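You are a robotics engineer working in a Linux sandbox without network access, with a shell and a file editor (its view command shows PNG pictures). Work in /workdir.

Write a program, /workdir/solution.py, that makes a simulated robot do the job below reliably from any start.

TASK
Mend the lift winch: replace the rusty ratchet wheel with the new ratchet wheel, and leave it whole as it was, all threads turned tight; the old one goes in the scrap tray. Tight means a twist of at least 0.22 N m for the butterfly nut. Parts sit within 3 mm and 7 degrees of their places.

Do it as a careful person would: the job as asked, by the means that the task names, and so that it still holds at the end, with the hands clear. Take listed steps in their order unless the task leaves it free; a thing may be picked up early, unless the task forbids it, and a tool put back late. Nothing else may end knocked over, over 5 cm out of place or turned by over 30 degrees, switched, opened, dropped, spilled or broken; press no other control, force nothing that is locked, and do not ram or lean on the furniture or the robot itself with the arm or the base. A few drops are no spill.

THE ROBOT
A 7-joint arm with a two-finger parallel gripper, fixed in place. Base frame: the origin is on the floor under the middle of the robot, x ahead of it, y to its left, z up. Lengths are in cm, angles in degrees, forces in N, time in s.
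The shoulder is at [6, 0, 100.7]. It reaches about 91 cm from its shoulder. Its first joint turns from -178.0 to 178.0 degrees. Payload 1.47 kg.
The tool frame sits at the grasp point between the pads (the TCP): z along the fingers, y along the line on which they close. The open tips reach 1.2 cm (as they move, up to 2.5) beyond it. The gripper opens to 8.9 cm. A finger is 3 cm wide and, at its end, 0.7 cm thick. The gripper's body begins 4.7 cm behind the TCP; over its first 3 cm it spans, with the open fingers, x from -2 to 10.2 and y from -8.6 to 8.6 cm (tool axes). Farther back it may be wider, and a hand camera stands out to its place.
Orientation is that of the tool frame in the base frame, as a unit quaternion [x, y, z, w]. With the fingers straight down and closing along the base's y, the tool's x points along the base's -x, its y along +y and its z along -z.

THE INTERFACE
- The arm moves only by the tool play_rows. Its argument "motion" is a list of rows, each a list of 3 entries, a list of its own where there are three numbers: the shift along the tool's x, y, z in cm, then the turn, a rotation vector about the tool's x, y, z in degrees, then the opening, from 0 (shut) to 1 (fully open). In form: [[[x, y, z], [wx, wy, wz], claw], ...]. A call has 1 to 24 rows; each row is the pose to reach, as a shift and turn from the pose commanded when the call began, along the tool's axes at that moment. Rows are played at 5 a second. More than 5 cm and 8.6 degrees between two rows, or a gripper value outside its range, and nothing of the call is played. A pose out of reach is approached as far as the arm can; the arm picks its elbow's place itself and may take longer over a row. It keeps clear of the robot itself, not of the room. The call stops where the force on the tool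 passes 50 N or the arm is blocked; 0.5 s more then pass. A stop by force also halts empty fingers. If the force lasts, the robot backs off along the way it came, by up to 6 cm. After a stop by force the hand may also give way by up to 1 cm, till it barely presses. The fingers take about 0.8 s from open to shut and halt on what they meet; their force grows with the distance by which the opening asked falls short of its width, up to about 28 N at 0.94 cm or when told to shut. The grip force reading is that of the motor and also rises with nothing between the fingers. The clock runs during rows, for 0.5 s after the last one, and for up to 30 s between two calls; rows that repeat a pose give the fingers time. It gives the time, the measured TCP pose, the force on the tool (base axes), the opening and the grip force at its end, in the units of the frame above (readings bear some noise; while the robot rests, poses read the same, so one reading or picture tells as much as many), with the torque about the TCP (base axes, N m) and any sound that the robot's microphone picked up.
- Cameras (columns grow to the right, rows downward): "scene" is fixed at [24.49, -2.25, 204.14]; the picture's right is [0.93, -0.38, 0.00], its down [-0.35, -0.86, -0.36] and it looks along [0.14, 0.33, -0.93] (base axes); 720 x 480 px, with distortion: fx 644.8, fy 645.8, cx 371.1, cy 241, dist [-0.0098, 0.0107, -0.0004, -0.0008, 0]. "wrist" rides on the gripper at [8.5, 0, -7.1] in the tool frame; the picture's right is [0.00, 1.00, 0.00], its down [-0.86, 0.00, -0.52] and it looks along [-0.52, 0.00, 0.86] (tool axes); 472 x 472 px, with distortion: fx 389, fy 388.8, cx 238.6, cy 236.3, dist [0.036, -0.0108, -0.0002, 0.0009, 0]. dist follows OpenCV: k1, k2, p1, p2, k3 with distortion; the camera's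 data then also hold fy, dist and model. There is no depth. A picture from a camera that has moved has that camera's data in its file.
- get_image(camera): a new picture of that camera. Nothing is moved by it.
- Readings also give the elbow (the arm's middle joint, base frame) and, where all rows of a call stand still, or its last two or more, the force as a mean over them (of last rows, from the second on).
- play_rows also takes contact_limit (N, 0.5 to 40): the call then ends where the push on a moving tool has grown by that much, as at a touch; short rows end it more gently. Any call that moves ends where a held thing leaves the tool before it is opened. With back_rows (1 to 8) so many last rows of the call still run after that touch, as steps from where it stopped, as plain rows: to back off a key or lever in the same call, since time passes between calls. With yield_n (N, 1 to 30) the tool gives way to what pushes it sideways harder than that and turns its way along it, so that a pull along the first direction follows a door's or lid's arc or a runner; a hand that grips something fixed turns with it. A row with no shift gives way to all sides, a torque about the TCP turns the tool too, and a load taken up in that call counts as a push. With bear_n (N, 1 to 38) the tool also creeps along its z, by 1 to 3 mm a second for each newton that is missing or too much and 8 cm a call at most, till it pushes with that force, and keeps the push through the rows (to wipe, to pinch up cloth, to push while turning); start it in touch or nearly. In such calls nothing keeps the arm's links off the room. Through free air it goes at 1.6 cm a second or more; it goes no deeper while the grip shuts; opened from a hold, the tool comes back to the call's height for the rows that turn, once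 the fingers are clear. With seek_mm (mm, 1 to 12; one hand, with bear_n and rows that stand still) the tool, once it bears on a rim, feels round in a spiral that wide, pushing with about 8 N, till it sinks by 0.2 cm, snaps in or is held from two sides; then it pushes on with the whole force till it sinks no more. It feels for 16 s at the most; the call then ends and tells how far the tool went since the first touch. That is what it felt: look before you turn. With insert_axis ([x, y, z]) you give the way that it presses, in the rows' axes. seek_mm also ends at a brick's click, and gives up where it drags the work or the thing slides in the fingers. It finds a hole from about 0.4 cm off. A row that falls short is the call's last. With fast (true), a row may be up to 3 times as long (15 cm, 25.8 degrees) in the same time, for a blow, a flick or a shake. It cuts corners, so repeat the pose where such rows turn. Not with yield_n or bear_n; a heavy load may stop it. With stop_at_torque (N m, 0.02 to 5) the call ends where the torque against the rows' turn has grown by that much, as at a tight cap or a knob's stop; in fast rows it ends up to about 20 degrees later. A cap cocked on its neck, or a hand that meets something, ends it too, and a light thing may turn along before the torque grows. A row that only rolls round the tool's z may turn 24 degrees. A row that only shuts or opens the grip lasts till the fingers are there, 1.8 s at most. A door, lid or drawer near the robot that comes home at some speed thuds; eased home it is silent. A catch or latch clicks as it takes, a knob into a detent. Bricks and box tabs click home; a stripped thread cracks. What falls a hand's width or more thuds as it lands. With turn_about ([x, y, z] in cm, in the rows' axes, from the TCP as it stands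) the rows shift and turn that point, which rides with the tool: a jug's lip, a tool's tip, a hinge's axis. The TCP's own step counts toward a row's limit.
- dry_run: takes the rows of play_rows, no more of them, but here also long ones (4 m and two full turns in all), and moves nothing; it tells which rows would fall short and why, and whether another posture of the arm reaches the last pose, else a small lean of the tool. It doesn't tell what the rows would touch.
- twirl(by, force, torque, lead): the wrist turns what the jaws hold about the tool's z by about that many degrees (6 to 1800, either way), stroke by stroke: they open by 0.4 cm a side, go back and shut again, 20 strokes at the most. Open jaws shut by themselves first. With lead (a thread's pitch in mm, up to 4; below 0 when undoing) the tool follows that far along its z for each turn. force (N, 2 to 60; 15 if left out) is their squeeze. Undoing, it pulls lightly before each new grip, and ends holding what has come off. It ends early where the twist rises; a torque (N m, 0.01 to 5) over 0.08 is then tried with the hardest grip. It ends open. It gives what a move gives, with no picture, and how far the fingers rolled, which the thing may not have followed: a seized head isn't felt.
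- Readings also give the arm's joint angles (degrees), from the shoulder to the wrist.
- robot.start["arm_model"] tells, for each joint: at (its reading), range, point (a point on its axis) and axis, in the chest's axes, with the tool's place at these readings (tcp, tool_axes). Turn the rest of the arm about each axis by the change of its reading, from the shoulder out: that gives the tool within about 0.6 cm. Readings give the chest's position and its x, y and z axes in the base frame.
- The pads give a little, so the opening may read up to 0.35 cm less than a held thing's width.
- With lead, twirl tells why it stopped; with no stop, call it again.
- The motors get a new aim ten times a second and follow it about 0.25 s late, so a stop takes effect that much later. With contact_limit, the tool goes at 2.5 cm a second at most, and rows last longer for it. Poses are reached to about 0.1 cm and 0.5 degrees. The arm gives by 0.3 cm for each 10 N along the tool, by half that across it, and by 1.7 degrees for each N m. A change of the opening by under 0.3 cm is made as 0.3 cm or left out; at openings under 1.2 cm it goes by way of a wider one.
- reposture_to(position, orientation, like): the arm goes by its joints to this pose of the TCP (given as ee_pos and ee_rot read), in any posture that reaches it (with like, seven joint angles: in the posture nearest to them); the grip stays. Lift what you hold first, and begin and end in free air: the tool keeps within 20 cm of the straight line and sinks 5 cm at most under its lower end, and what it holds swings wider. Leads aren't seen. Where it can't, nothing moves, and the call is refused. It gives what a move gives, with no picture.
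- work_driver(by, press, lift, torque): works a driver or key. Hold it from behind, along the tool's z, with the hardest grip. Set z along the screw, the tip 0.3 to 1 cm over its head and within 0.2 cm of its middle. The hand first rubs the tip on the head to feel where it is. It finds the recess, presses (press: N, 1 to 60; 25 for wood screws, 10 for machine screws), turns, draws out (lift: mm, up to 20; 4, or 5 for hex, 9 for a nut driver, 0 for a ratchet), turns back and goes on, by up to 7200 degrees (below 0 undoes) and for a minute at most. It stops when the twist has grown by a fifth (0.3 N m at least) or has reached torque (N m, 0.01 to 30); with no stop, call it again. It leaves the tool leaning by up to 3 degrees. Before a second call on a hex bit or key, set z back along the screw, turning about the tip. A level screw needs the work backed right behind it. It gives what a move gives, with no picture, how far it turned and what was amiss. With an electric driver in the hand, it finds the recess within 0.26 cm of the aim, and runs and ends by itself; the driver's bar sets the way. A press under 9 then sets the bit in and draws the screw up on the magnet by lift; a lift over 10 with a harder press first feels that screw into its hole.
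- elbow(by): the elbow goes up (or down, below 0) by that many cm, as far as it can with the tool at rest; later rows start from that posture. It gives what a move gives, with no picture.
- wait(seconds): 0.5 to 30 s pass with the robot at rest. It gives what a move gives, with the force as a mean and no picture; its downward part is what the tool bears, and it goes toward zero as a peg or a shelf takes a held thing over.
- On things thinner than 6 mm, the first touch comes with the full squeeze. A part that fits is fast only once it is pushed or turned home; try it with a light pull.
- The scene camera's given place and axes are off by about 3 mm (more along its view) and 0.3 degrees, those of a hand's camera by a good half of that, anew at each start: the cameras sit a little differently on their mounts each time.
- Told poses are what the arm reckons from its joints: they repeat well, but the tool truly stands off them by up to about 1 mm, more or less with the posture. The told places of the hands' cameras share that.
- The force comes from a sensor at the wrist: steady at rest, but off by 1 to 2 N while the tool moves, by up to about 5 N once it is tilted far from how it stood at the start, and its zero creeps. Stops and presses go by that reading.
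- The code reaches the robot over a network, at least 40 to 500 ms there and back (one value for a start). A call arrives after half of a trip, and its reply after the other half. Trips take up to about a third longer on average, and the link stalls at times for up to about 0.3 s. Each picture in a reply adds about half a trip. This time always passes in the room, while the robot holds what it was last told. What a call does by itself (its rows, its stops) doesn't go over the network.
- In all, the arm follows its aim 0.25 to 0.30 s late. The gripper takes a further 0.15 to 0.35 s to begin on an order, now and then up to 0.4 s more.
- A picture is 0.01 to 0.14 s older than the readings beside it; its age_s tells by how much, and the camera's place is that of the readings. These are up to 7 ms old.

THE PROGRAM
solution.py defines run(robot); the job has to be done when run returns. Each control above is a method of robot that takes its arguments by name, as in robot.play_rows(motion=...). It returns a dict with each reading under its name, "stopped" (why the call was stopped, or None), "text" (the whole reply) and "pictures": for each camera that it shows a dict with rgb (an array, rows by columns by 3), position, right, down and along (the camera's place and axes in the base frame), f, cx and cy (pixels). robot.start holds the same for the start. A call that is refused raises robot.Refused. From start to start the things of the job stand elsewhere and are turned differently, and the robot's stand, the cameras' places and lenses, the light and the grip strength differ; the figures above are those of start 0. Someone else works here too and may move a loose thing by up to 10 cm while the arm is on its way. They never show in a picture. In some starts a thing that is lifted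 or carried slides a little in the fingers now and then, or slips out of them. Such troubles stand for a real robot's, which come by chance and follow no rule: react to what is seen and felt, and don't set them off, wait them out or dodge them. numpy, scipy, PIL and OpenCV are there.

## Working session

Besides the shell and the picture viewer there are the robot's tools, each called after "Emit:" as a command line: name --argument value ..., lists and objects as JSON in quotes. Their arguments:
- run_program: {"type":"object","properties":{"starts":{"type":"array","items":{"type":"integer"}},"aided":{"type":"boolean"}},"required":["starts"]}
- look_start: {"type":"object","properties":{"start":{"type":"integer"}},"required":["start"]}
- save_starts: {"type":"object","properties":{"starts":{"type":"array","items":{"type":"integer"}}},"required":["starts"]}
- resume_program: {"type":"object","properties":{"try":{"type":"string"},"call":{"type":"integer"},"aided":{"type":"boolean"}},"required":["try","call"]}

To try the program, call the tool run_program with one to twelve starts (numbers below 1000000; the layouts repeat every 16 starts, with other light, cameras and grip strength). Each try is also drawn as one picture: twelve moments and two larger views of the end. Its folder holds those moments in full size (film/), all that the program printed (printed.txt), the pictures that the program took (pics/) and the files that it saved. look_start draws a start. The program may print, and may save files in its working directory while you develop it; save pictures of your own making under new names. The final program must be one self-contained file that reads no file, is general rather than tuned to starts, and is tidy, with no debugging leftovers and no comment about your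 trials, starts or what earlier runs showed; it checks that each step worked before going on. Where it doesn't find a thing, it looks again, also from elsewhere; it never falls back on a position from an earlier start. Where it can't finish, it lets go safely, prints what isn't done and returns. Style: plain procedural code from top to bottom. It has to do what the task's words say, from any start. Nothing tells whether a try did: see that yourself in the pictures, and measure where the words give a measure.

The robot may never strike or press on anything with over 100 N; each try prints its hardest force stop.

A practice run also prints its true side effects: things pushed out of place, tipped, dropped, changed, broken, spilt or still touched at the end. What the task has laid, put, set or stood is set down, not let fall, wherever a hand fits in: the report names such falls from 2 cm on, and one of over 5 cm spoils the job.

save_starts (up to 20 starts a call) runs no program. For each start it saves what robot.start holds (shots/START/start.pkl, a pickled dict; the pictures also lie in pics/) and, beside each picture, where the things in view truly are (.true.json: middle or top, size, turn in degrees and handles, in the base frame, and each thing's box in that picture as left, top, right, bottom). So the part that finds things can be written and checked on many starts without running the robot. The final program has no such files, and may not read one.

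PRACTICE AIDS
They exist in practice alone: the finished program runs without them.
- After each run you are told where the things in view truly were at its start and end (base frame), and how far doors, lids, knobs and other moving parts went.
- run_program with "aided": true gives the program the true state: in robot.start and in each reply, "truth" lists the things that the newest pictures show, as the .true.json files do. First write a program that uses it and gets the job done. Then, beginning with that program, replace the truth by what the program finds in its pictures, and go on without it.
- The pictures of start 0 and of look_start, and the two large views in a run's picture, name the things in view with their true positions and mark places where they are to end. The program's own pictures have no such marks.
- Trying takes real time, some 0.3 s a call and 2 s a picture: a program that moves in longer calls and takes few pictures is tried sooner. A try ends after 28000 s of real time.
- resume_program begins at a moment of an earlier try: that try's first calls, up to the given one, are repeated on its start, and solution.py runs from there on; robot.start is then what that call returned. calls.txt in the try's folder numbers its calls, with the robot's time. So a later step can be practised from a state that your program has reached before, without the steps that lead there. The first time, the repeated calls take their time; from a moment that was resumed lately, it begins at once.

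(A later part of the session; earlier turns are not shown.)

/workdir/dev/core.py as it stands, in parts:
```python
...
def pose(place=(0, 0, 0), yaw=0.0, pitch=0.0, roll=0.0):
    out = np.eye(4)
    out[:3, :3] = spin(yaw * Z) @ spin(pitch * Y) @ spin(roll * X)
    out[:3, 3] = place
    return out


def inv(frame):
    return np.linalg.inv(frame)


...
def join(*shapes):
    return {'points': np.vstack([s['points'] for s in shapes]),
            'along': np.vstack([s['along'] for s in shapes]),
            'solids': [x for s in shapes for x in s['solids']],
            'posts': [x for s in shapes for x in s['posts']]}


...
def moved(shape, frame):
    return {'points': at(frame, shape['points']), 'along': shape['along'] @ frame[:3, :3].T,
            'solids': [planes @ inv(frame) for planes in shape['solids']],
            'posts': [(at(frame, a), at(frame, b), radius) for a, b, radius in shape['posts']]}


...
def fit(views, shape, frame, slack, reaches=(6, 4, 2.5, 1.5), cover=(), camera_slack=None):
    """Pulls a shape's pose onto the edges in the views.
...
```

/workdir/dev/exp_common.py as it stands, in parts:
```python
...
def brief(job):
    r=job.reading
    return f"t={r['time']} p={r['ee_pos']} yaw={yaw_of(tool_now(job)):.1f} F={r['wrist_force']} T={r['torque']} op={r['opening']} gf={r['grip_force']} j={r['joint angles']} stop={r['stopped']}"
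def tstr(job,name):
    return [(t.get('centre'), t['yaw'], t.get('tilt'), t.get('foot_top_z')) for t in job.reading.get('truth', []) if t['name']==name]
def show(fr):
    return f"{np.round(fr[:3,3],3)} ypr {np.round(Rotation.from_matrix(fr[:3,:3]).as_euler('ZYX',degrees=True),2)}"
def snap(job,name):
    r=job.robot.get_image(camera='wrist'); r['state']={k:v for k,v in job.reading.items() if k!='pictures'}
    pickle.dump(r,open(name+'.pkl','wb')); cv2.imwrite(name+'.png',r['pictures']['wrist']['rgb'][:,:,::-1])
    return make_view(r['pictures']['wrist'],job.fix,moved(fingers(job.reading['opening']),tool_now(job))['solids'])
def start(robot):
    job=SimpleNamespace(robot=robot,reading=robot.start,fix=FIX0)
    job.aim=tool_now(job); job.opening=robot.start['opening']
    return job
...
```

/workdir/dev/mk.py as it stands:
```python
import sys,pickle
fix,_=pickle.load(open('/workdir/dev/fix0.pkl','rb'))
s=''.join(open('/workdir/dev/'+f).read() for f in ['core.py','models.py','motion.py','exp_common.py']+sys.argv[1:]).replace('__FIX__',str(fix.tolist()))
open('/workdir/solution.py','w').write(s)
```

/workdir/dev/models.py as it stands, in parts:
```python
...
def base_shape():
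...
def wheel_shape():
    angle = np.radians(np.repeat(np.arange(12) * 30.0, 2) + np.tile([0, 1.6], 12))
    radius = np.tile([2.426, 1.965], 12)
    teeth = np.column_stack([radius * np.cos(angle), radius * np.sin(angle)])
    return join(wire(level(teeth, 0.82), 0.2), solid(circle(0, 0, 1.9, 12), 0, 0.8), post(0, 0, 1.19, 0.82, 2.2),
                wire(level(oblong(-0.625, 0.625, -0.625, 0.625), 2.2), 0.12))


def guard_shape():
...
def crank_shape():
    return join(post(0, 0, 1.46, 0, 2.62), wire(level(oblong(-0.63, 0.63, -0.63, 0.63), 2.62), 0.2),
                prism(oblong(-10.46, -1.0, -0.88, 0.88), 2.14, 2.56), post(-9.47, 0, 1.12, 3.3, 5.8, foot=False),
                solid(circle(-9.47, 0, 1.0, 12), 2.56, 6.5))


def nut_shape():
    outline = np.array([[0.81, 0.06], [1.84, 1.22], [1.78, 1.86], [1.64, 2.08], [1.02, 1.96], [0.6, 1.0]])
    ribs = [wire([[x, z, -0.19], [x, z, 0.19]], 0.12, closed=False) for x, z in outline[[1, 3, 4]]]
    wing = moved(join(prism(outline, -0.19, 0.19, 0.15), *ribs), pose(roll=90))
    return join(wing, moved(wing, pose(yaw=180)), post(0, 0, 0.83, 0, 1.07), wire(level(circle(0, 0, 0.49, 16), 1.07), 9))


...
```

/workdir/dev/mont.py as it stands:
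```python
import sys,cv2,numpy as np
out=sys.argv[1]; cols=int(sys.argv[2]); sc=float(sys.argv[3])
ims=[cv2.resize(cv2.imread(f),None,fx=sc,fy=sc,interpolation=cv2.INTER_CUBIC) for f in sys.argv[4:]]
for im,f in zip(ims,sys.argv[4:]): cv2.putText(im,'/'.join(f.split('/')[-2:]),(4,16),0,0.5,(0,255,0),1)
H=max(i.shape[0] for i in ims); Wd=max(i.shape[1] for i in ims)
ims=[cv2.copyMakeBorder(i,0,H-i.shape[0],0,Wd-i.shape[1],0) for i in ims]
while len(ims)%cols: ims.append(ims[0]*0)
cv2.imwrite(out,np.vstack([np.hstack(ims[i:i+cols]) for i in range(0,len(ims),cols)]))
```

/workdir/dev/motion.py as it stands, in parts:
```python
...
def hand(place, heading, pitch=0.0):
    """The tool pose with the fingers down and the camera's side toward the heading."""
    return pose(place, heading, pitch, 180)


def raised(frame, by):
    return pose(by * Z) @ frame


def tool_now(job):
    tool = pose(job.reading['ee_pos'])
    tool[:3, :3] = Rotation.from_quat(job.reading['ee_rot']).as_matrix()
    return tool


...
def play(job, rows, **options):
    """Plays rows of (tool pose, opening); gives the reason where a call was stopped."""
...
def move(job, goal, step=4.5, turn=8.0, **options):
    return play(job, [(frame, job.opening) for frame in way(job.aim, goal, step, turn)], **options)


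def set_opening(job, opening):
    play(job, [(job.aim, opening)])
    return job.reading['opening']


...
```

View /workdir/dev/v.png

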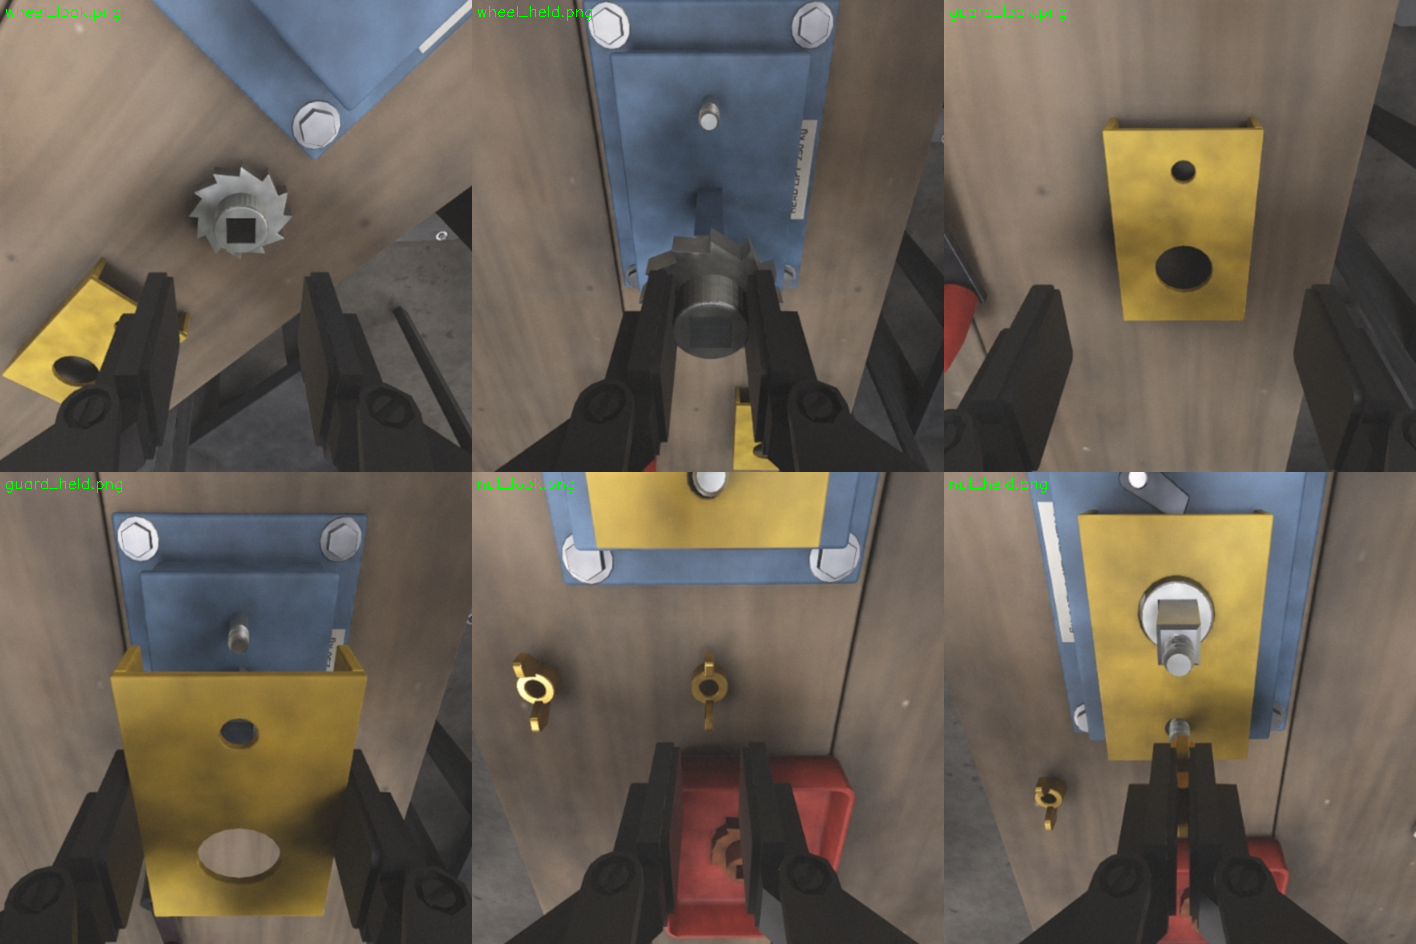

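```bash
cd /workdir; grep -o "^[a-z0-9]* t=[0-9.]* p=[^]]*]\|j=\[[^]]*\]\|\[(\[.*" runs/006_start0/printed.txt | paste -sd' ' | sed 's/ \([a-z0-9]* t=\)/\n\1/g' | cut -c1-230 | head -40; tail -4 runs/007_start0/calls.txt; head -3 runs/007_start0/calls.txt
```

```text
break t=13.8 p=[37.43, 40.31, 86.45] j=[79.8, 16.9, -29.5, 115.8, 10.7, 49.9, 59.4]
9 t=108.4 p=[37.46, 40.32, 87.07] j=[43.9, 14.4, 8.7, 115.7, -2.9, 50.1, -80.9] [([40.7, 37.0, 80.9], -45.0, 0, [79.9, 82.0]), ([37.5, 40.3, 84.5], -45.0, 0, [83.5, 85.5])]
10 t=119.8 p=[37.45, 40.32, 87.13] j=[39.7, 14.5, 13.2, 115.7, -4.5, 50.2, -79.8] [([40.7, 37.0, 80.9], -45.0, 0, [79.9, 82.0]), ([37.5, 40.3, 84.6], 135.0, 0, [83.5, 85.6])]
11 t=131.9 p=[37.48, 40.22, 88.22] j=[36.0, 13.9, 16.8, 114.7, -4.8, 52.3, -79.6] [([40.7, 37.0, 80.9], -45.0, 0, [79.9, 82.0]), ([37.5, 40.2, 85.6], -45.0, 1, [84.6, 86.7])]
above t=140.9 p=[40.97, 25.41, 78.32] j=[28.8, 12.2, 6.8, 136.5, -1.7, 31.6, 81.8]
set t=143.1 p=[41.05, 25.43, 77.63] j=[32.6, 13.3, 3.1, 136.5, -0.3, 30.5, 80.8]
crank t=174.2 p=[37.46, 40.28, 83.25] j=[43.3, 18.2, 9.3, 117.5, -4.5, 44.7, 100.3] j=[43.3, 17.3, 9.4, 117.1, -4.4, 46.1, 100.4] [([34.1, 43.6, 84.3], -45.0, 2, [80.7, 87.8])] j=[43.2, 16.2, 9.5, 116.6, -4.1, 47.6, 100.2] [([34.1
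above t=189.4 p=[28.99, 57.28, 77.79] j=[58.5, 41.8, 11.9, 90.2, -10.2, 48.9, 119.4]
set t=191.3 p=[29.01, 57.29, 77.33] j=[59.0, 42.6, 11.5, 89.5, -10.5, 49.2, 119.7]
break t=238.3 p=[40.72, 37.04, 83.57] j=[11.1, 21.2, 37.7, 118.0, -17.8, 46.1, 74.5]
9 t=334.4 p=[40.69, 37.05, 84.14] j=[-16.4, 41.8, 72.2, 115.3, -47.5, 59.4, -56.1] [([40.7, 37.0, 81.6], -45.0, 0, [80.5, 82.6]), ([41.0, 25.5, 75.0], 135.0, 0, [74.0, 76.1])]
10 t=346.8 p=[40.71, 37.08, 84.26] j=[-15.9, 41.9, 71.9, 114.6, -46.8, 60.4, -57.0] [([40.7, 37.0, 81.6], 136.0, 0, [80.6, 82.7]), ([41.0, 25.5, 75.0], 135.0, 0, [74.0, 76.1])]
11 t=358.8 p=[40.69, 37.06, 84.32] j=[-16.8, 41.9, 72.6, 115.3, -47.4, 59.6, -56.3] [([40.8, 37.0, 81.7], -45.0, 0, [80.6, 82.7]), ([41.0, 25.5, 75.0], 135.0, 0, [74.0, 76.1])]
12 t=370.9 p=[40.81, 36.92, 85.37] j=[-17.5, 41.8, 74.0, 114.3, -46.3, 61.8, -56.4] [([40.9, 36.8, 82.7], 134.0, 0, [81.7, 83.8]), ([41.0, 25.5, 75.0], 135.0, 0, [74.0, 76.1])]
above t=379.6 p=[46.64, 30.95, 78.39] j=[-0.3, 30.2, 39.5, 117.4, -28.9, 42.4, 102.8]
set t=381.6 p=[46.67, 30.99, 77.69] j=[0.4, 31.0, 38.7, 117.4, -29.6, 41.7, 103.3]
guard t=402.7 p=[38.58, 39.19, 80.63] j=[-69.8, -45.1, 112.4, 115.3, 51.5, 56.8, 61.1] j=[-69.0, -44.3, 111.1, 115.2, 50.5, 57.8, 61.6] [([38.6, 39.1, 79.9], -45.0, 0, [79.0, 80.9])] j=[-68.1, -43.6, 109.8, 115.1, 49.4, 58.7, 62.1
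above t=422.4 p=[17.0, 53.69, 77.28] j=[-66.7, -37.6, 141.5, 108.4, 32.4, 45.2, 102.0]
set t=424.4 p=[17.0, 53.73, 76.63] j=[-66.9, -38.5, 141.8, 108.2, 33.2, 44.7, 101.6]
rusty t=467.7 p=[37.43, 40.28, 81.47] j=[-96.2, -23.4, 146.7, 117.9, 18.4, 43.6, 84.2] j=[-95.5, -22.4, 145.8, 117.6, 17.6, 44.9, 84.7] [([37.5, 40.2, 80.0], -45.0, 0, [78.9, 81.2])] j=[-96.6, -20.8, 146.8, 117.3, 15.6, 46.1, 86.1
above t=487.2 p=[55.82, 24.68, 78.55] j=[-122.8, -35.6, 145.6, 106.6, 27.2, 46.1, 53.5]
set t=489.4 p=[55.86, 24.73, 77.88] j=[-123.0, -36.5, 145.9, 106.6, 28.0, 45.4, 53.0]
421 619.8 s play_rows
422 620.6 s play_rows
423 620.8 s get_image
424 623.9 s play_rows
1 2.4 s play_rows
2 7.7 s play_rows
3 7.8 s get_image
```

```bash
cd /workdir/dev; cat > e5.py <<'EOF'
def descend(job,goal,above=0.8,beyond=0.0,limit=4,step=0.25):
    move(job,raised(goal,above),step=2)
    e0=tool_now(job)[:3,3]-raised(goal,above)[:3,3]
    job.aim=tool_now(job)
    s=play(job,[(raised(goal,h),job.opening) for h in np.arange(above-step,-beyond-1e-6,-step)],contact_limit=limit)
    print('   descend err',e0.round(3),'->',(tool_now(job)[:3,3]-goal[:3,3]).round(3), 'rot',Rotation.from_matrix(tool_now(job)[:3,:3]@goal[:3,:3].T).as_rotvec(degrees=True).round(2),bool(s))
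    return s
def fetch(job,name,shape,guess,slack,grip,width,heading):
    W=job.W
    set_opening(job,width)
    T=guess@grip
    move(job,hand([T[0,3],T[1,3],W[2,3]+16],heading))
    move(job,raised(hand(T[:3,3],heading),6))
    v=snap(job,name+'_look'); P,q=fit([v],shape,guess,slack,reaches=(10,6,4,2.5,1.5)); print(name,'seen',show(P),q)
    T=P@grip
    descend(job,T,2,0,5,0.5); print(brief(job))
    H=inv(tool_now(job))@P
    set_opening(job,0); print('grip',brief(job))
    move(job,raised(job.aim,2),step=1)
    p=job.aim.copy(); p[2,3]=W[2,3]+16; move(job,p); print('lifted',brief(job))
    return H
def inhand(job,name,shape,H,rest):
    v=snap(job,name+'_held'); T=tool_now(job)
    P,q=fit([v],shape,T@H,[.3,.3,.1,2,2,3]); print(name,'held exp',show(T@H),'\n   fit',show(P),q)
    W,q=fit([v],rest,job.W,[.3,.3,0,0,0,1],cover=moved(shape,P)['solids']); print('   winch',show(W),q)
    return inv(T)@P
def screw(job,seat,h,turn,first=False):
    heading=135
    for k in range(22):
        if not (first and k==0):
            T=seat@hand([0,0,h+1.07+2.5],180)
            descend(job,T,0.75,0.5,4); h=tool_now(job)[2,3]-seat[2,3]-3.57
            T=seat@hand([0,0,h+3.57+0.1],180)
            play(job,[(T,job.opening),(T,0)])
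        else:
            T=seat@hand([0,0,tool_now(job)[2,3]-seat[2,3]],180)
        T=raised(T,-0.04)
        a=brief(job)
        rows=[(T,0)]+[(T@pose(yaw=a),0) for a in np.linspace(0,180,int(np.ceil(180/turn))+1)[1:]]
        s=play(job,rows,stop_at_torque=0.1)
        print(k,'h',round(h,3),a.split(' j=')[0],'\n    ',brief(job),tstr(job,'butterfly nut'))
        if s:
            for i in range(12):
                play(job,[(job.aim@pose(yaw=4),0)]+[(job.aim@pose(yaw=4),0)]*2); print('   tight',brief(job),tstr(job,'butterfly nut'))
                if abs(job.reading['torque'][2])>0.42: break
            set_opening(job,1.3); move(job,raised(job.aim,6)); print(brief(job),tstr(job,'butterfly nut'))
            return
        up=raised(job.aim,1.4)
        play(job,[(job.aim,1.3),(up,1.3)]+[(up@pose(yaw=-a),1.3) for a in np.linspace(0,180,9)[1:]])
        if abs(job.reading['joint angles'][2])>20 and k%5==4:
            job.reading=job.robot.elbow(by=10); print('elbow',brief(job))
def run(robot):
    job=start(robot); z=73.9
    job.W=W=pose([37.477,40.305,z],-45)
    wheel,guard,nut,crank,base=wheel_shape(),guard_shape(),nut_shape(),crank_shape(),base_shape()
    H=fetch(job,'wheel',wheel,pose([24.9,45.42,z],-2),[1,1,0,0,0,5],hand([0,0,1.0+2.45],0),4.0,-2)
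    seat=W@pose([0,0,4])
    move(job,raised(seat,8)@inv(H))
    descend(job,seat@inv(H),6.5,0.5,6,0.35); print(brief(job),tstr(job,'new ratchet wheel'))
    set_opening(job,4); move(job,raised(job.aim,9)); print(tstr(job,'new ratchet wheel'))
    g=pose([17.1,53.7,z],-45)@pose([-1.6,0,0])
    H=fetch(job,'guard',guard,g,[1,1,0,0,0,5],hand([1.6,0,2.6],0),7.2,-45)
    move(job,raised(seat,8)@inv(H))
    descend(job,seat@inv(H),6.5,0.5,6,0.35); print(brief(job),tstr(job,'ratchet guard'))
    set_opening(job,7.2); move(job,raised(job.aim,9)); print(tstr(job,'ratchet guard'))
    H=fetch(job,'nut',nut,pose([46.65,31.1,z],135),[1,1,0,0,0,5],hand([0,0,3.7],0),1.8,135)
    seat=W@pose([4.6,0,5.9])
    move(job,raised(seat,6)@pose(yaw=180)@inv(H))
    descend(job,seat@pose(yaw=180)@inv(H),2.4,0,3,0.15); print('on stud',brief(job),tstr(job,'butterfly nut'))
    screw(job,seat,0.85,23.9,True)
    move(job,W@hand([4.6,0,18],0))
    snap(job,'nut_done')
    c=pose([29.17,57.2,z+0.33],-45,-12.8)
    H=fetch(job,'crank',crank,c,[1,1,0,0,0,5],hand([0,0,3.1],0),4.4,-45)
    seat=W@pose([0,0,6.2])
    move(job,raised(seat,7)@inv(H))
    H2=inhand(job,'crank',crank,H,join(base,moved(guard,pose([0,0,4]))))
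    descend(job,seat@inv(H2),4.5,0.5,6,0.35); print(brief(job),tstr(job,'winch crank'))
    set_opening(job,4.4); move(job,raised(job.aim,9)); print(tstr(job,'winch crank'))
    H=fetch(job,'nut2',nut,pose([41.0,25.5,z],135),[1,1,0,0,0,5],hand([0,0,3.7],0),1.8,135)
    seat=W@pose([0,0,8.8])
    move(job,raised(seat,6)@pose(yaw=180)@inv(H))
    descend(job,seat@pose(yaw=180)@inv(H),2.4,0,3,0.15); print('on stud',brief(job),tstr(job,'butterfly nut'))
    screw(job,seat,0.85,12,True)
    snap(job,'nut2_done')
EOF
python3 mk.py e5.py
```

```text
(no output)
```

Emit:
resume_program --try "006_start0" --call 355 --aided true

```text
start 0: the program ran to its end; ended at 802 s after 150 calls; force stops 0; side effects: none; picture: runs/008_start0/film.png
truly, at the start (base frame, cm): new ratchet wheel middle [24.9, 45.4, 75.1], turned 178.0 degrees; ratchet guard middle [38.6, 39.2, 78.9], turned -45.0 degrees; winch crank middle [34.2, 43.6, 83.4], turned -45.0 degrees; butterfly nut middle [40.7, 37.0, 80.9], turned -45.0 degrees; butterfly nut middle [37.5, 40.3, 83.9], turned -45.0 degrees; rusty ratchet wheel middle [37.5, 40.3, 79.1], turned -45.0 degrees; scrap top [55.9, 24.7, 74.4], turned -45.0 degrees
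truly, at the end (base frame, cm): new ratchet wheel middle [37.5, 40.3, 79.1], turned 134.0 degrees; ratchet guard middle [38.5, 39.1, 78.9], turned -45.0 degrees; winch crank middle [29.8, 46.9, 78.7], turned -38.0 degrees; butterfly nut middle [40.7, 37.0, 81.6], turned 172.0 degrees; butterfly nut middle [37.5, 40.3, 83.9], turned 135.0 degrees; rusty ratchet wheel middle [55.9, 24.7, 75.5], turned -45.0 degrees; scrap top [55.9, 24.7, 74.4], turned -45.0 degrees; leaflet middle [56.3, 62.0, 87.3], turned -55.0 degrees; scrap tray middle [55.9, 24.7, 75.4], turned -45.0 degrees
05 -0.1  ] rot [-0.19 -0.17 -0.03] True
10 h 0.27 t=778.4 p=[37.47, 40.27, 86.67] yaw=135.0 F=[0.2, -0.5, -0.4] T=[0.03, 0.06, 0.06] op=0.41 gf=26.0 
     t=782.3 p=[37.47, 40.3, 86.58] yaw=-45.1 F=[0.6, -0.4, -0.3] T=[0.03, 0.04, 0.06] op=0.41 gf=26.3 j=[-73.9, -26.6, 120.7, 114.9, 28.4, 54.1, 77.2] stop=None [([40.7, 37.0, 81.6], 172.0, 0, [80.6, 82.7]), ([37.5, 40.3, 83.9], -45.0, 0, [82.9, 85.0])]
   descend err [0.003 0.005 0.03 ] -> [-0.037 -0.055 -0.05 ] rot [ 0.26  0.02 -0.13] True
11 h 0.22 t=789.4 p=[37.45, 40.33, 86.58] yaw=135.4 F=[-1.1, -1.3, -0.2] T=[-0.02, 0.06, 0.04] op=0.41 gf=25.8 
     t=793.2 p=[37.49, 40.3, 86.53] yaw=-28.8 F=[-0.1, -0.1, -0.3] T=[0.01, 0.08, -0.11] op=0.41 gf=26.1 j=[-73.5, -27.7, 119.8, 114.3, 29.4, 55.1, 60.3] stop=stopped in row 16: the torque grew by the amount asked; the commanded pose is now the measured one [([40.7, 37.0, 81.6], 172.0, 0, [80.6, 82.7]), ([37.5, 40.3, 83.9], 151.0, 0, [82.8, 84.9])]
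   tight t=794.5 p=[37.49, 40.3, 86.53] yaw=-32.0 F=[0.4, -0.3, -0.2] T=[0.01, 0.06, 0.2] op=0.41 gf=26.0 j=[-72.9, -28.2, 119.1, 114.3, 30.0, 55.3, 63.1] stop=None [([40.7, 37.0, 81.6], 172.0, 0, [80.6, 82.7]), ([37.5, 40.3, 83.9], 148.0, 0, [82.8, 84.9])]
   tight t=795.7 p=[37.48, 40.3, 86.51] yaw=-35.7 F=[0.5, -0.6, -0.2] T=[0.04, 0.05, 0.23] op=0.41 gf=25.8 j=[-72.3, -28.7, 118.3, 114.2, 30.8, 55.6, 66.3] stop=None [([40.7, 37.0, 81.6], 172.0, 0, [80.6, 82.7]), ([37.5, 40.3, 83.9], 145.0, 0, [82.8, 84.9])]
   tight t=797.0 p=[37.48, 40.3, 86.51] yaw=-39.9 F=[0.7, -0.5, -0.2] T=[0.04, 0.08, 0.3] op=0.44 gf=25.7 j=[-71.7, -29.3, 117.4, 114.2, 31.6, 56.0, 69.8] stop=None [([40.7, 37.0, 81.6], 172.0, 0, [80.6, 82.7]), ([37.5, 40.3, 83.9], 141.0, 0, [82.8, 84.9])]
   tight t=798.3 p=[37.48, 40.3, 86.51] yaw=-44.0 F=[0.4, -0.1, -0.1] T=[0.01, 0.02, 0.31] op=0.44 gf=25.8 j=[-71.0, -29.9, 116.6, 114.1, 32.5, 56.3, 73.3] stop=None [([40.7, 37.0, 81.6], 172.0, 0, [80.6, 82.7]), ([37.5, 40.3, 83.9], 137.0, 0, [82.8, 84.9])]
   tight t=799.5 p=[37.48, 40.3, 86.51] yaw=-47.1 F=[0.8, -0.5, -0.3] T=[0.02, 0.07, 0.71] op=0.48 gf=26.3 j=[-70.6, -30.4, 115.9, 114.1, 33.2, 56.6, 76.0] stop=None [([40.7, 37.0, 81.6], 172.0, 0, [80.6, 82.7]), ([37.5, 40.3, 83.9], 135.0, 0, [82.8, 84.9])]
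t=801.8 p=[37.45, 40.24, 92.5] yaw=-48.6 F=[0.4, -0.2, -0.5] T=[0.02, 0.06, 0.02] op=1.29 gf=0.1 j=[-65.9, -25.2, 109.8, 110.4, 26.7, 63.4, 81.5] stop=None [([40.7, 37.0, 81.6], 172.0, 0, [80.6, 82.7]), ([37.5, 40.3, 83.9], 135.0, 0, [82.8, 84.9])]
```

```bash
cd /workdir; sed 's/ j=\[[^]]*\]//; s/stopped in row \([0-9]*\):.*as far along as the tool got/STOP\1/' runs/008_start0/printed.txt | cut -c1-250
```

```text
wheel seen [24.86  45.443 73.9  ] ypr [-1.72  0.    0.  ] 0.8743190169334412
   descend err [ 0.2   -0.033  0.07 ] -> [-0.    -0.053 -0.   ] rot [ 0.11 -0.23  0.12] False
t=545.2 p=[24.86, 45.39, 77.35] yaw=-1.6 F=[0.1, -0.7, -0.4] T=[0.09, 0.01, 0.03] op=4.0 gf=0.0 stop=None
grip t=546.4 p=[24.86, 45.48, 77.46] yaw=-1.6 F=[0.8, 0.2, 1.1] T=[0.02, 0.03, 0.02] op=2.33 gf=27.6 stop=None
lifted t=549.0 p=[24.79, 45.41, 89.88] yaw=-1.6 F=[0.2, -0.3, -2.0] T=[0.03, 0.03, 0.02] op=2.33 gf=28.1 stop=None
   descend err [-0.001  0.014  0.02 ] -> [-0.021  0.064  0.09 ] rot [ 0.05 -0.12 -0.15] True
t=556.6 p=[37.42, 40.33, 81.44] yaw=-45.0 F=[0.2, -0.6, 0.1] T=[0.03, 0.04, 0.03] op=2.33 gf=28.1 stop=STOP20 [([37.5, 40.3, 79.1], 134.0, 0, [78.0, 80.2])]
[([37.5, 40.3, 79.1], 134.0, 0, [78.0, 80.2])]
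guard seen [15.944 54.974 73.9  ] ypr [-44.76   0.     0.  ] 0.959770143032074
   descend err [-0.05   0.013  0.   ] -> [ 0.04  -0.137 -0.07 ] rot [ 0.   -0.   -0.01] False
t=566.5 p=[17.12, 53.71, 76.43] yaw=-44.8 F=[0.4, 0.1, -0.4] T=[-0.02, 0.05, 0.03] op=7.18 gf=0.0 stop=None
grip t=568.3 p=[17.14, 53.75, 76.43] yaw=-44.8 F=[0.7, -0.2, -0.2] T=[0.11, 0.06, 0.0] op=5.81 gf=28.2 stop=None
lifted t=570.8 p=[17.16, 53.8, 89.85] yaw=-44.8 F=[0.4, -0.4, -2.3] T=[0.05, 0.06, 0.03] op=5.81 gf=27.8 stop=None
   descend err [ 0.032 -0.056  0.03 ] -> [-0.068  0.034  0.03 ] rot [0.19 0.17 0.35] True
t=578.2 p=[38.58, 39.07, 80.46] yaw=-44.7 F=[0.4, -0.4, -1.2] T=[-0.01, 0.06, 0.03] op=5.81 gf=28.0 stop=STOP20 [([38.5, 39.1, 79.0], -45.0, 0, [78.0, 80.0])]
[([38.5, 39.1, 78.9], -45.0, 0, [78.0, 79.9])]
nut seen [46.637 31.099 73.9  ] ypr [134.7   0.    0. ] 0.7815037369728088
   descend err [-0.057 -0.029 -0.06 ] -> [ 0.013 -0.079  0.03 ] rot [-0.17  0.19  0.02] False
t=591.6 p=[46.65, 31.02, 77.63] yaw=134.7 F=[0.3, -0.2, -0.1] T=[0.02, 0.04, 0.03] op=1.89 gf=0.0 stop=None
grip t=593.0 p=[46.66, 31.08, 77.64] yaw=134.7 F=[0.5, -0.3, -0.1] T=[0.05, 0.1, 0.02] op=0.41 gf=25.9 stop=None
lifted t=595.5 p=[46.64, 31.05, 90.03] yaw=134.6 F=[0.7, -0.2, -0.3] T=[0.03, 0.1, 0.02] op=0.41 gf=26.5 stop=None
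   descend err [ 0.087 -0.053  0.05 ] -> [0.047 0.047 0.76 ] rot [-0.17  0.19  0.21] True
on stud t=600.8 p=[40.79, 37.02, 84.29] yaw=135.2 F=[0.7, 0.1, -0.2] T=[0.02, 0.08, 0.02] op=0.41 gf=26.0 stop=STOP12 [([40.7, 37.0, 81.7], -45.0, 0, [80.6, 82.7]), ([41.0, 25.5, 75.0], 135.0, 0, [74.0, 76.1])]
0 h 0.85 t=600.8 p=[40.79, 37.02, 84.29] yaw=135.2 F=[0.7, 0.1, -0.2] T=[0.02, 0.08, 0.02] op=0.41 gf=26.0 
     t=602.7 p=[40.66, 37.03, 84.29] yaw=39.5 F=[0.7, -0.2, -0.3] T=[-0.01, 0.05, 0.01] op=0.41 gf=25.9 stop=stopped in row 7: the torque grew by the amount asked; the commanded pose is now the measured one [([40.7, 37.0, 81.6], -141.0, 0, [80.6, 82.
   tight t=604.0 p=[40.66, 37.03, 84.29] yaw=35.6 F=[1.0, -0.3, -0.4] T=[-0.01, 0.13, 0.02] op=0.41 gf=26.0 stop=None [([40.7, 37.0, 81.6], -144.0, 0, [80.6, 82.7]), ([41.0, 25.5, 75.0], 135.0, 0, [74.0, 76.1])]
   tight t=605.2 p=[40.66, 37.03, 84.29] yaw=31.6 F=[0.5, -0.4, -0.5] T=[0.05, 0.07, 0.05] op=0.41 gf=26.3 stop=None [([40.7, 37.0, 81.6], -148.0, 0, [80.6, 82.7]), ([41.0, 25.5, 75.0], 135.0, 0, [74.0, 76.1])]
   tight t=606.5 p=[40.66, 37.03, 84.29] yaw=27.9 F=[0.5, 0.0, -0.4] T=[0.0, 0.07, 0.05] op=0.41 gf=25.5 stop=None [([40.7, 37.0, 81.6], -152.0, 0, [80.6, 82.7]), ([41.0, 25.5, 75.0], 135.0, 0, [74.0, 76.1])]
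   tight t=607.7 p=[40.66, 37.04, 84.29] yaw=23.7 F=[0.5, 0.1, -0.4] T=[0.01, 0.08, 0.03] op=0.41 gf=25.6 stop=None [([40.7, 37.0, 81.6], -156.0, 0, [80.6, 82.7]), ([41.0, 25.5, 75.0], 135.0, 0, [74.0, 76.1])]
   tight t=609.0 p=[40.66, 37.04, 84.29] yaw=19.5 F=[0.7, -0.1, -0.3] T=[0.0, 0.08, 0.05] op=0.41 gf=25.6 stop=None [([40.7, 37.0, 81.6], -160.0, 0, [80.6, 82.7]), ([41.0, 25.5, 75.0], 135.0, 0, [74.0, 76.1])]
   tight t=610.2 p=[40.66, 37.04, 84.28] yaw=15.5 F=[0.1, -0.2, -0.3] T=[0.05, 0.06, 0.03] op=0.41 gf=25.8 stop=None [([40.7, 37.0, 81.6], -164.0, 0, [80.6, 82.7]), ([41.0, 25.5, 75.0], 135.0, 0, [74.0, 76.1])]
   tight t=611.5 p=[40.66, 37.04, 84.28] yaw=11.9 F=[1.1, 0.0, -0.5] T=[0.03, 0.1, 0.05] op=0.41 gf=26.1 stop=None [([40.7, 37.0, 81.6], -168.0, 0, [80.6, 82.7]), ([41.0, 25.5, 75.0], 135.0, 0, [74.0, 76.1])]
   tight t=612.7 p=[40.66, 37.05, 84.28] yaw=7.7 F=[0.4, 0.0, -0.4] T=[0.03, 0.09, 0.03] op=0.41 gf=25.7 stop=None [([40.7, 37.0, 81.6], -172.0, 0, [80.6, 82.7]), ([41.0, 25.5, 75.0], 135.0, 0, [74.0, 76.1])]
   tight t=614.0 p=[40.66, 37.05, 84.28] yaw=3.8 F=[0.7, 0.2, -0.2] T=[0.0, 0.1, 0.06] op=0.41 gf=25.8 stop=None [([40.7, 37.0, 81.6], -176.0, 0, [80.6, 82.7]), ([41.0, 25.5, 75.0], 135.0, 0, [74.0, 76.1])]
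   tight t=615.3 p=[40.66, 37.05, 84.28] yaw=-0.2 F=[0.4, 0.4, -0.5] T=[0.01, 0.08, 0.03] op=0.41 gf=26.3 stop=None [([40.7, 37.0, 81.6], 180.0, 0, [80.6, 82.7]), ([41.0, 25.5, 75.0], 135.0, 0, [74.0, 76.1])]
   tight t=616.5 p=[40.66, 37.06, 84.28] yaw=-4.4 F=[0.7, -0.1, -0.1] T=[0.0, 0.06, 0.05] op=0.41 gf=25.9 stop=None [([40.7, 37.0, 81.6], 176.0, 0, [80.6, 82.7]), ([41.0, 25.5, 75.0], 135.0, 0, [74.0, 76.1])]
   tight t=617.8 p=[40.66, 37.06, 84.28] yaw=-8.5 F=[0.6, 0.2, 0.0] T=[0.03, 0.1, 0.06] op=0.41 gf=26.0 stop=None [([40.7, 37.0, 81.6], 172.0, 0, [80.6, 82.7]), ([41.0, 25.5, 75.0], 135.0, 0, [74.0, 76.1])]
t=620.4 p=[40.65, 37.07, 90.27] yaw=-8.4 F=[0.1, 0.2, -0.4] T=[-0.02, 0.03, 0.03] op=1.29 gf=0.0 stop=None [([40.7, 37.0, 81.6], 172.0, 0, [80.6, 82.7]), ([41.0, 25.5, 75.0], 135.0, 0, [74.0, 76.1])]
crank seen [29.162 57.197 74.23 ] ypr [-45.26 -12.8   -0.  ] 0.7548753023147583
   descend err [ 0.051 -0.045 -0.013] -> [-0.079 -0.035 -0.103] rot [-0.09 -0.24 -0.22] False
t=629.5 p=[28.6, 57.65, 77.15] yaw=-45.5 F=[0.4, -0.4, -0.4] T=[0.05, 0.05, 0.02] op=4.4 gf=0.1 stop=None
grip t=631.5 p=[28.6, 57.65, 77.17] yaw=-45.5 F=[0.1, -0.3, -0.3] T=[0.02, -0.01, 0.04] op=2.89 gf=28.2 stop=None
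lifted t=634.0 p=[28.58, 57.73, 89.9] yaw=-45.5 F=[-0.1, -0.5, -2.8] T=[-0.03, -0.09, 0.04] op=2.89 gf=28.0 stop=None
crank held exp [37.254 40.328 87.044] ypr [-44.79  -0.43  -0.16] 
   fit [37.296 40.406 87.05 ] ypr [-45.38  -0.56  -0.33] 0.2028890997171402
   winch [37.491 40.327 73.9  ] ypr [-44.9   0.    0. ] 0.756244421005249
   descend err [-0.14  -0.015 -0.009] -> [-0.07   0.105  2.921] rot [-0.1   0.24  0.34] True
t=638.9 p=[37.27, 40.3, 86.02] yaw=-44.3 F=[-0.8, 0.6, -1.9] T=[-0.01, 0.02, 0.04] op=2.89 gf=27.7 stop=STOP7 [([33.6, 43.9, 84.2], -44.0, 25, [78.6, 89.7])]
[([29.8, 46.9, 78.7], -38.0, 39, [72.3, 85.0])]
nut2 seen [41.015 25.517 73.9  ] ypr [135.11   0.     0.  ] 0.8294059634208679
   descend err [ 0.145 -0.067 -0.03 ] -> [-0.025 -0.007  0.01 ] rot [ 0.17 -0.19 -0.14] False
t=651.9 p=[40.99, 25.51, 77.61] yaw=135.0 F=[0.9, -0.5, -0.2] T=[0.05, 0.13, 0.02] op=1.85 gf=0.0 stop=None
grip t=653.3 p=[41.01, 25.5, 77.63] yaw=135.0 F=[0.5, -0.3, 0.9] T=[-0.01, 0.11, 0.03] op=0.41 gf=26.2 stop=None
lifted t=655.6 p=[40.9, 25.57, 89.83] yaw=135.0 F=[0.3, -0.2, -0.2] T=[0.04, 0.04, 0.03] op=0.41 gf=25.9 stop=None
   descend err [-0.042 -0.028 -0.04 ] -> [ 0.008 -0.008  0.79 ] rot [-0.11  0.04  0.11] True
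on stud t=661.2 p=[37.46, 40.29, 87.2] yaw=135.0 F=[1.1, -0.2, 0.1] T=[-0.02, 0.07, 0.0] op=0.41 gf=25.7 stop=STOP13 [([40.7, 37.0, 81.6], 172.0, 0, [80.6, 82.7]), ([37.5, 40.3, 84.6], 135.0, 0, [83.6, 85.7])]
0 h 0.85 t=661.2 p=[37.46, 40.29, 87.2] yaw=135.0 F=[1.1, -0.2, 0.1] T=[-0.02, 0.07, 0.0] op=0.41 gf=25.7 
     t=665.1 p=[37.45, 40.32, 87.15] yaw=-45.2 F=[0.7, -0.4, -0.2] T=[-0.02, 0.04, 0.03] op=0.41 gf=25.6 stop=None [([40.7, 37.0, 81.6], 172.0, 0, [80.6, 82.7]), ([37.5, 40.3, 84.6], -45.0, 0, [83.5, 85.6])]
   descend err [-0.067  0.055  0.05 ] -> [ 0.083 -0.005 -0.01 ] rot [-0.    0.    0.23] True
1 h 0.84 t=672.2 p=[37.45, 40.33, 87.24] yaw=134.6 F=[0.3, -0.6, -0.1] T=[0.03, 0.08, -0.02] op=0.41 gf=26.0 
     t=676.5 p=[37.48, 40.25, 87.17] yaw=-45.6 F=[3.4, -1.2, -0.3] T=[0.03, 0.01, 0.06] op=0.41 gf=25.6 stop=None [([40.7, 37.0, 81.6], 172.0, 0, [80.6, 82.7]), ([37.5, 40.3, 84.5], 135.0, 0, [83.5, 85.5])]
   descend err [-0.117 -0.035  0.   ] -> [ 0.063  0.055 -0.05 ] rot [ 0.17 -0.19 -0.18] True
2 h 0.79 t=683.7 p=[37.51, 40.25, 87.16] yaw=135.3 F=[1.0, -0.3, -0.3] T=[0.03, 0.08, 0.02] op=0.41 gf=25.7 
     t=687.8 p=[37.44, 40.35, 87.09] yaw=-45.0 F=[-0.7, 1.8, -0.3] T=[-0.01, 0.06, 0.05] op=0.41 gf=25.7 stop=None [([40.7, 37.0, 81.6], 172.0, 0, [80.6, 82.7]), ([37.5, 40.3, 84.4], -45.0, 0, [83.4, 85.5])]
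   descend err [ 0.033 -0.005 -0.03 ] -> [ 0.013 -0.025 -0.07 ] rot [ 0.04  0.11 -0.03] True
3 h 0.72 t=695.1 p=[37.46, 40.29, 87.08] yaw=135.0 F=[0.8, -0.3, -0.3] T=[0.08, 0.07, 0.02] op=0.41 gf=25.7 
     t=699.8 p=[37.45, 40.31, 87.03] yaw=-44.8 F=[0.8, -0.5, 0.0] T=[0.05, 0.12, 0.01] op=0.41 gf=25.9 stop=None [([40.7, 37.0, 81.6], 172.0, 0, [80.6, 82.7]), ([37.5, 40.3, 84.4], 135.0, 0, [83.3, 85.4])]
   descend err [-0.017  0.005 -0.05 ] -> [ 0.033  0.035 -0.04 ] rot [ 0.06 -0.15  0.23] True
4 h 0.68 t=707.2 p=[37.42, 40.33, 87.04] yaw=134.7 F=[1.8, 1.5, -0.7] T=[0.06, -0.02, 0.03] op=0.41 gf=25.6 
     t=711.0 p=[37.51, 40.26, 86.99] yaw=-45.3 F=[3.4, 0.1, -0.3] T=[0.07, 0.03, 0.05] op=0.41 gf=25.9 stop=None [([40.7, 37.0, 81.6], 172.0, 0, [80.6, 82.7]), ([37.5, 40.3, 84.3], -45.0, 0, [83.3, 85.3])]
elbow t=715.2 p=[37.39, 40.3, 88.39] yaw=134.6 F=[0.7, -0.1, -0.4] T=[0.02, 0.1, 0.02] op=1.29 gf=0.0 stop=None
   descend err [-0.047 -0.005 -0.04 ] -> [-0.047  0.035 -0.1  ] rot [-0.17  0.19  0.08] True
5 h 0.58 t=719.5 p=[37.5, 40.26, 86.94] yaw=135.1 F=[-0.2, -1.3, -0.5] T=[-0.01, 0.11, 0.03] op=0.41 gf=26.0 
     t=723.4 p=[37.43, 40.31, 86.88] yaw=-45.0 F=[-2.5, 0.8, -0.3] T=[0.01, 0.09, 0.05] op=0.41 gf=26.2 stop=None [([40.7, 37.0, 81.6], 172.0, 0, [80.6, 82.7]), ([37.5, 40.3, 84.2], 135.0, 0, [83.2, 85.3])]
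   descend err [ 0.043 -0.085 -0.03 ] -> [-0.027  0.055 -0.03 ] rot [ 0.21 -0.09 -0.03] True
6 h 0.55 t=730.6 p=[37.52, 40.26, 86.92] yaw=135.0 F=[1.0, -0.2, -0.3] T=[0.01, 0.09, 0.01] op=0.41 gf=25.8 
     t=734.5 p=[37.42, 40.35, 86.86] yaw=-45.0 F=[-2.0, 0.4, -0.2] T=[0.1, 0.25, 0.04] op=0.41 gf=25.7 stop=None [([40.7, 37.0, 81.6], 172.0, 0, [80.6, 82.7]), ([37.5, 40.3, 84.2], -45.0, 0, [83.1, 85.2])]
   descend err [ 0.043 -0.075 -0.04 ] -> [-0.047  0.095 -0.08 ] rot [-0.21  0.09 -0.03] True
7 h 0.47 t=741.6 p=[37.5, 40.25, 86.84] yaw=135.0 F=[1.2, 0.4, -0.2] T=[0.05, 0.08, 0.02] op=0.41 gf=26.0 
     t=746.7 p=[37.44, 40.31, 86.77] yaw=-44.9 F=[-2.9, 0.6, -0.1] T=[-0.02, 0.07, 0.05] op=0.41 gf=26.1 stop=None [([40.7, 37.0, 81.6], 172.0, 0, [80.6, 82.7]), ([37.5, 40.3, 84.1], 135.0, 0, [83.1, 85.2])]
   descend err [ 0.043 -0.025  0.02 ] -> [ 0.003  0.025 -0.09 ] rot [ 0.02 -0.26 -0.03] True
8 h 0.38 t=753.8 p=[37.51, 40.26, 86.8] yaw=135.0 F=[2.2, 1.3, -0.5] T=[0.05, 0.01, 0.01] op=0.41 gf=25.9 
     t=758.9 p=[37.43, 40.33, 86.73] yaw=-44.7 F=[0.3, 0.2, -0.1] T=[0.02, 0.08, 0.02] op=0.41 gf=26.5 stop=None [([40.7, 37.0, 81.6], 172.0, 0, [80.6, 82.7]), ([37.5, 40.3, 84.1], -45.0, 0, [83.0, 85.1])]
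   descend err [-0.017 -0.055  0.05 ] -> [ 0.053  0.015 -0.01 ] rot [-0.11  0.04 -0.03] True
9 h 0.37 t=765.9 p=[37.44, 40.35, 86.73] yaw=134.8 F=[0.3, -0.2, -0.1] T=[-0.01, 0.07, -0.02] op=0.41 gf=26.0 
     t=770.1 p=[37.52, 40.24, 86.68] yaw=-45.3 F=[3.9, -1.7, -0.3] T=[0.09, 0.06, 0.05] op=0.41 gf=25.8 stop=None [([40.7, 37.0, 81.6], 172.0, 0, [80.6, 82.7]), ([37.5, 40.3, 84.0], 135.0, 0, [83.0, 85.0])]
elbow t=774.4 p=[37.43, 40.3, 88.07] yaw=135.0 F=[0.3, -0.3, -0.6] T=[0.02, 0.04, 0.02] op=1.29 gf=0.1 stop=None
   descend err [-0.017  0.005 -0.03 ] -> [ 0.003  0.005 -0.1  ] rot [-0.19 -0.17 -0.03] True
10 h 0.27 t=778.4 p=[37.47, 40.27, 86.67] yaw=135.0 F=[0.2, -0.5, -0.4] T=[0.03, 0.06, 0.06] op=0.41 gf=26.0 
     t=782.3 p=[37.47, 40.3, 86.58] yaw=-45.1 F=[0.6, -0.4, -0.3] T=[0.03, 0.04, 0.06] op=0.41 gf=26.3 stop=None [([40.7, 37.0, 81.6], 172.0, 0, [80.6, 82.7]), ([37.5, 40.3, 83.9], -45.0, 0, [82.9, 85.0])]
   descend err [0.003 0.005 0.03 ] -> [-0.037 -0.055 -0.05 ] rot [ 0.26  0.02 -0.13] True
11 h 0.22 t=789.4 p=[37.45, 40.33, 86.58] yaw=135.4 F=[-1.1, -1.3, -0.2] T=[-0.02, 0.06, 0.04] op=0.41 gf=25.8 
     t=793.2 p=[37.49, 40.3, 86.53] yaw=-28.8 F=[-0.1, -0.1, -0.3] T=[0.01, 0.08, -0.11] op=0.41 gf=26.1 stop=stopped in row 16: the torque grew by the amount asked; the commanded pose is now the measured one [([40.7, 37.0, 81.6], 172.0, 0, [80.6, 82
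   tight t=794.5 p=[37.49, 40.3, 86.53] yaw=-32.0 F=[0.4, -0.3, -0.2] T=[0.01, 0.06, 0.2] op=0.41 gf=26.0 stop=None [([40.7, 37.0, 81.6], 172.0, 0, [80.6, 82.7]), ([37.5, 40.3, 83.9], 148.0, 0, [82.8, 84.9])]
   tight t=795.7 p=[37.48, 40.3, 86.51] yaw=-35.7 F=[0.5, -0.6, -0.2] T=[0.04, 0.05, 0.23] op=0.41 gf=25.8 stop=None [([40.7, 37.0, 81.6], 172.0, 0, [80.6, 82.7]), ([37.5, 40.3, 83.9], 145.0, 0, [82.8, 84.9])]
   tight t=797.0 p=[37.48, 40.3, 86.51] yaw=-39.9 F=[0.7, -0.5, -0.2] T=[0.04, 0.08, 0.3] op=0.44 gf=25.7 stop=None [([40.7, 37.0, 81.6], 172.0, 0, [80.6, 82.7]), ([37.5, 40.3, 83.9], 141.0, 0, [82.8, 84.9])]
   tight t=798.3 p=[37.48, 40.3, 86.51] yaw=-44.0 F=[0.4, -0.1, -0.1] T=[0.01, 0.02, 0.31] op=0.44 gf=25.8 stop=None [([40.7, 37.0, 81.6], 172.0, 0, [80.6, 82.7]), ([37.5, 40.3, 83.9], 137.0, 0, [82.8, 84.9])]
   tight t=799.5 p=[37.48, 40.3, 86.51] yaw=-47.1 F=[0.8, -0.5, -0.3] T=[0.02, 0.07, 0.71] op=0.48 gf=26.3 stop=None [([40.7, 37.0, 81.6], 172.0, 0, [80.6, 82.7]), ([37.5, 40.3, 83.9], 135.0, 0, [82.8, 84.9])]
t=801.8 p=[37.45, 40.24, 92.5] yaw=-48.6 F=[0.4, -0.2, -0.5] T=[0.02, 0.06, 0.02] op=1.29 gf=0.1 stop=None [([40.7, 37.0, 81.6], 172.0, 0, [80.6, 82.7]), ([37.5, 40.3, 83.9], 135.0, 0, [82.8, 84.9])]
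```

```bash
cd /workdir/runs/008_start0; python3 ../../dev/mont.py ../../dev/v.png 3 1 crank_look.png crank_held.png nut2_done.png; ls film; grep -n -i "crack\|sound\|heard" printed.txt | head
```

```text
00_536s.png
01_565s.png
02_565s.png
03_595s.png
04_628s.png
05_661s.png
06_661s.png
07_700s.png
08_738s.png
09_777s.png
10_777s.png
11_802s.png
```

View /workdir/dev/v.png

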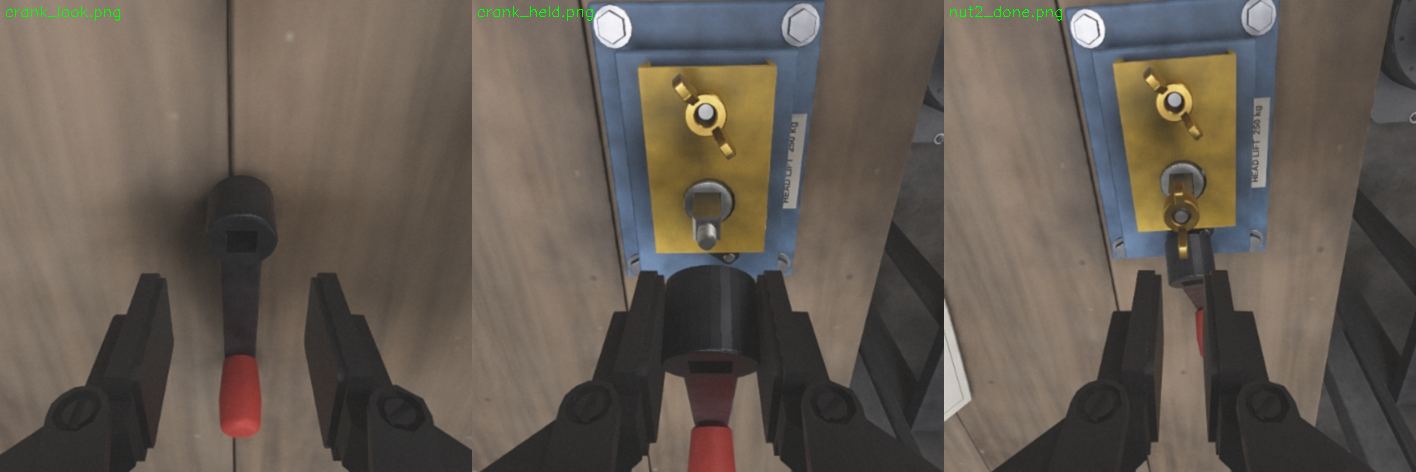

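View /workdir/runs/008_start0/film.png

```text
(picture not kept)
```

```bash
cd /workdir/dev; python3 - <<'EOF'
s=open('e5.py').read().split('def screw')[0]
s+='''
def still(job,n=4):
    play(job,[(job.aim,job.opening)]*n); return np.array(job.reading['wrist_force']),np.array(job.reading['torque'])
def run(robot):
    job=start(robot); z=73.9
    job.W=W=pose([37.477,40.305,z],-45)
    wheel,guard,nut,crank,base=wheel_shape(),guard_shape(),nut_shape(),crank_shape(),base_shape()
    P=pose([29.17,57.2,z+0.33],-45,-12.8)
    for name,grip,width in (('hub',hand([0,0,3.1],0),4.4),('arm45',hand([-4.5,0,4.1],0),3.4)):
        set_opening(job,width); T=P@grip
        move(job,raised(hand(T[:3,3],-45),6))
        v=snap(job,name+'_look'); P,q=fit([v],crank,P,[1,1,0,0,0,5],reaches=(10,6,4,2.5,1.5)); print(name,'seen',show(P),q)
        T=P@grip; descend(job,T,2,0,5,0.5); H=inv(tool_now(job))@P
        F0,T0=still(job)
        set_opening(job,0); print('grip',brief(job),tstr(job,'winch crank'))
        move(job,raised(job.aim,2),step=1); F1,T1=still(job); print('up',brief(job),tstr(job,'winch crank'),F1-F0,T1-T0)
        move(job,raised(job.aim,9)); print('up',brief(job),tstr(job,'winch crank'))
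        seat=W@pose([0,0,6.2])
        move(job,raised(seat,7)@inv(H)); print('over',brief(job),tstr(job,'winch crank'))
        H2=inhand(job,name,crank,H,base)
        if name=='hub':
            move(job,raised(P,12)@inv(H)); print('back',brief(job),tstr(job,'winch crank'))
            descend(job,P@inv(H),4,0.5,3,0.25); print('down',brief(job),tstr(job,'winch crank'))
            set_opening(job,width); move(job,raised(job.aim,6)); print(tstr(job,'winch crank'))
    for dx,dy,da in ((0,0,0),(0.12,0,0),(0,0.12,0),(-0.12,0,0),(0,0,4),(0.2,0.1,0)):
        descend(job,seat@pose([dx,dy,0],da)@inv(H2),4.5,-0.5,4,0.25); print(dx,dy,da,brief(job),tstr(job,'winch crank'))
        move(job,raised(seat,4.5)@inv(H2),step=1); print('    ',tstr(job,'winch crank'))
    H2=inhand(job,'after',crank,H2,base)
'''
open('e6.py','w').write(s)
EOF
python3 mk.py e6.py
```

```text
(no output)
```

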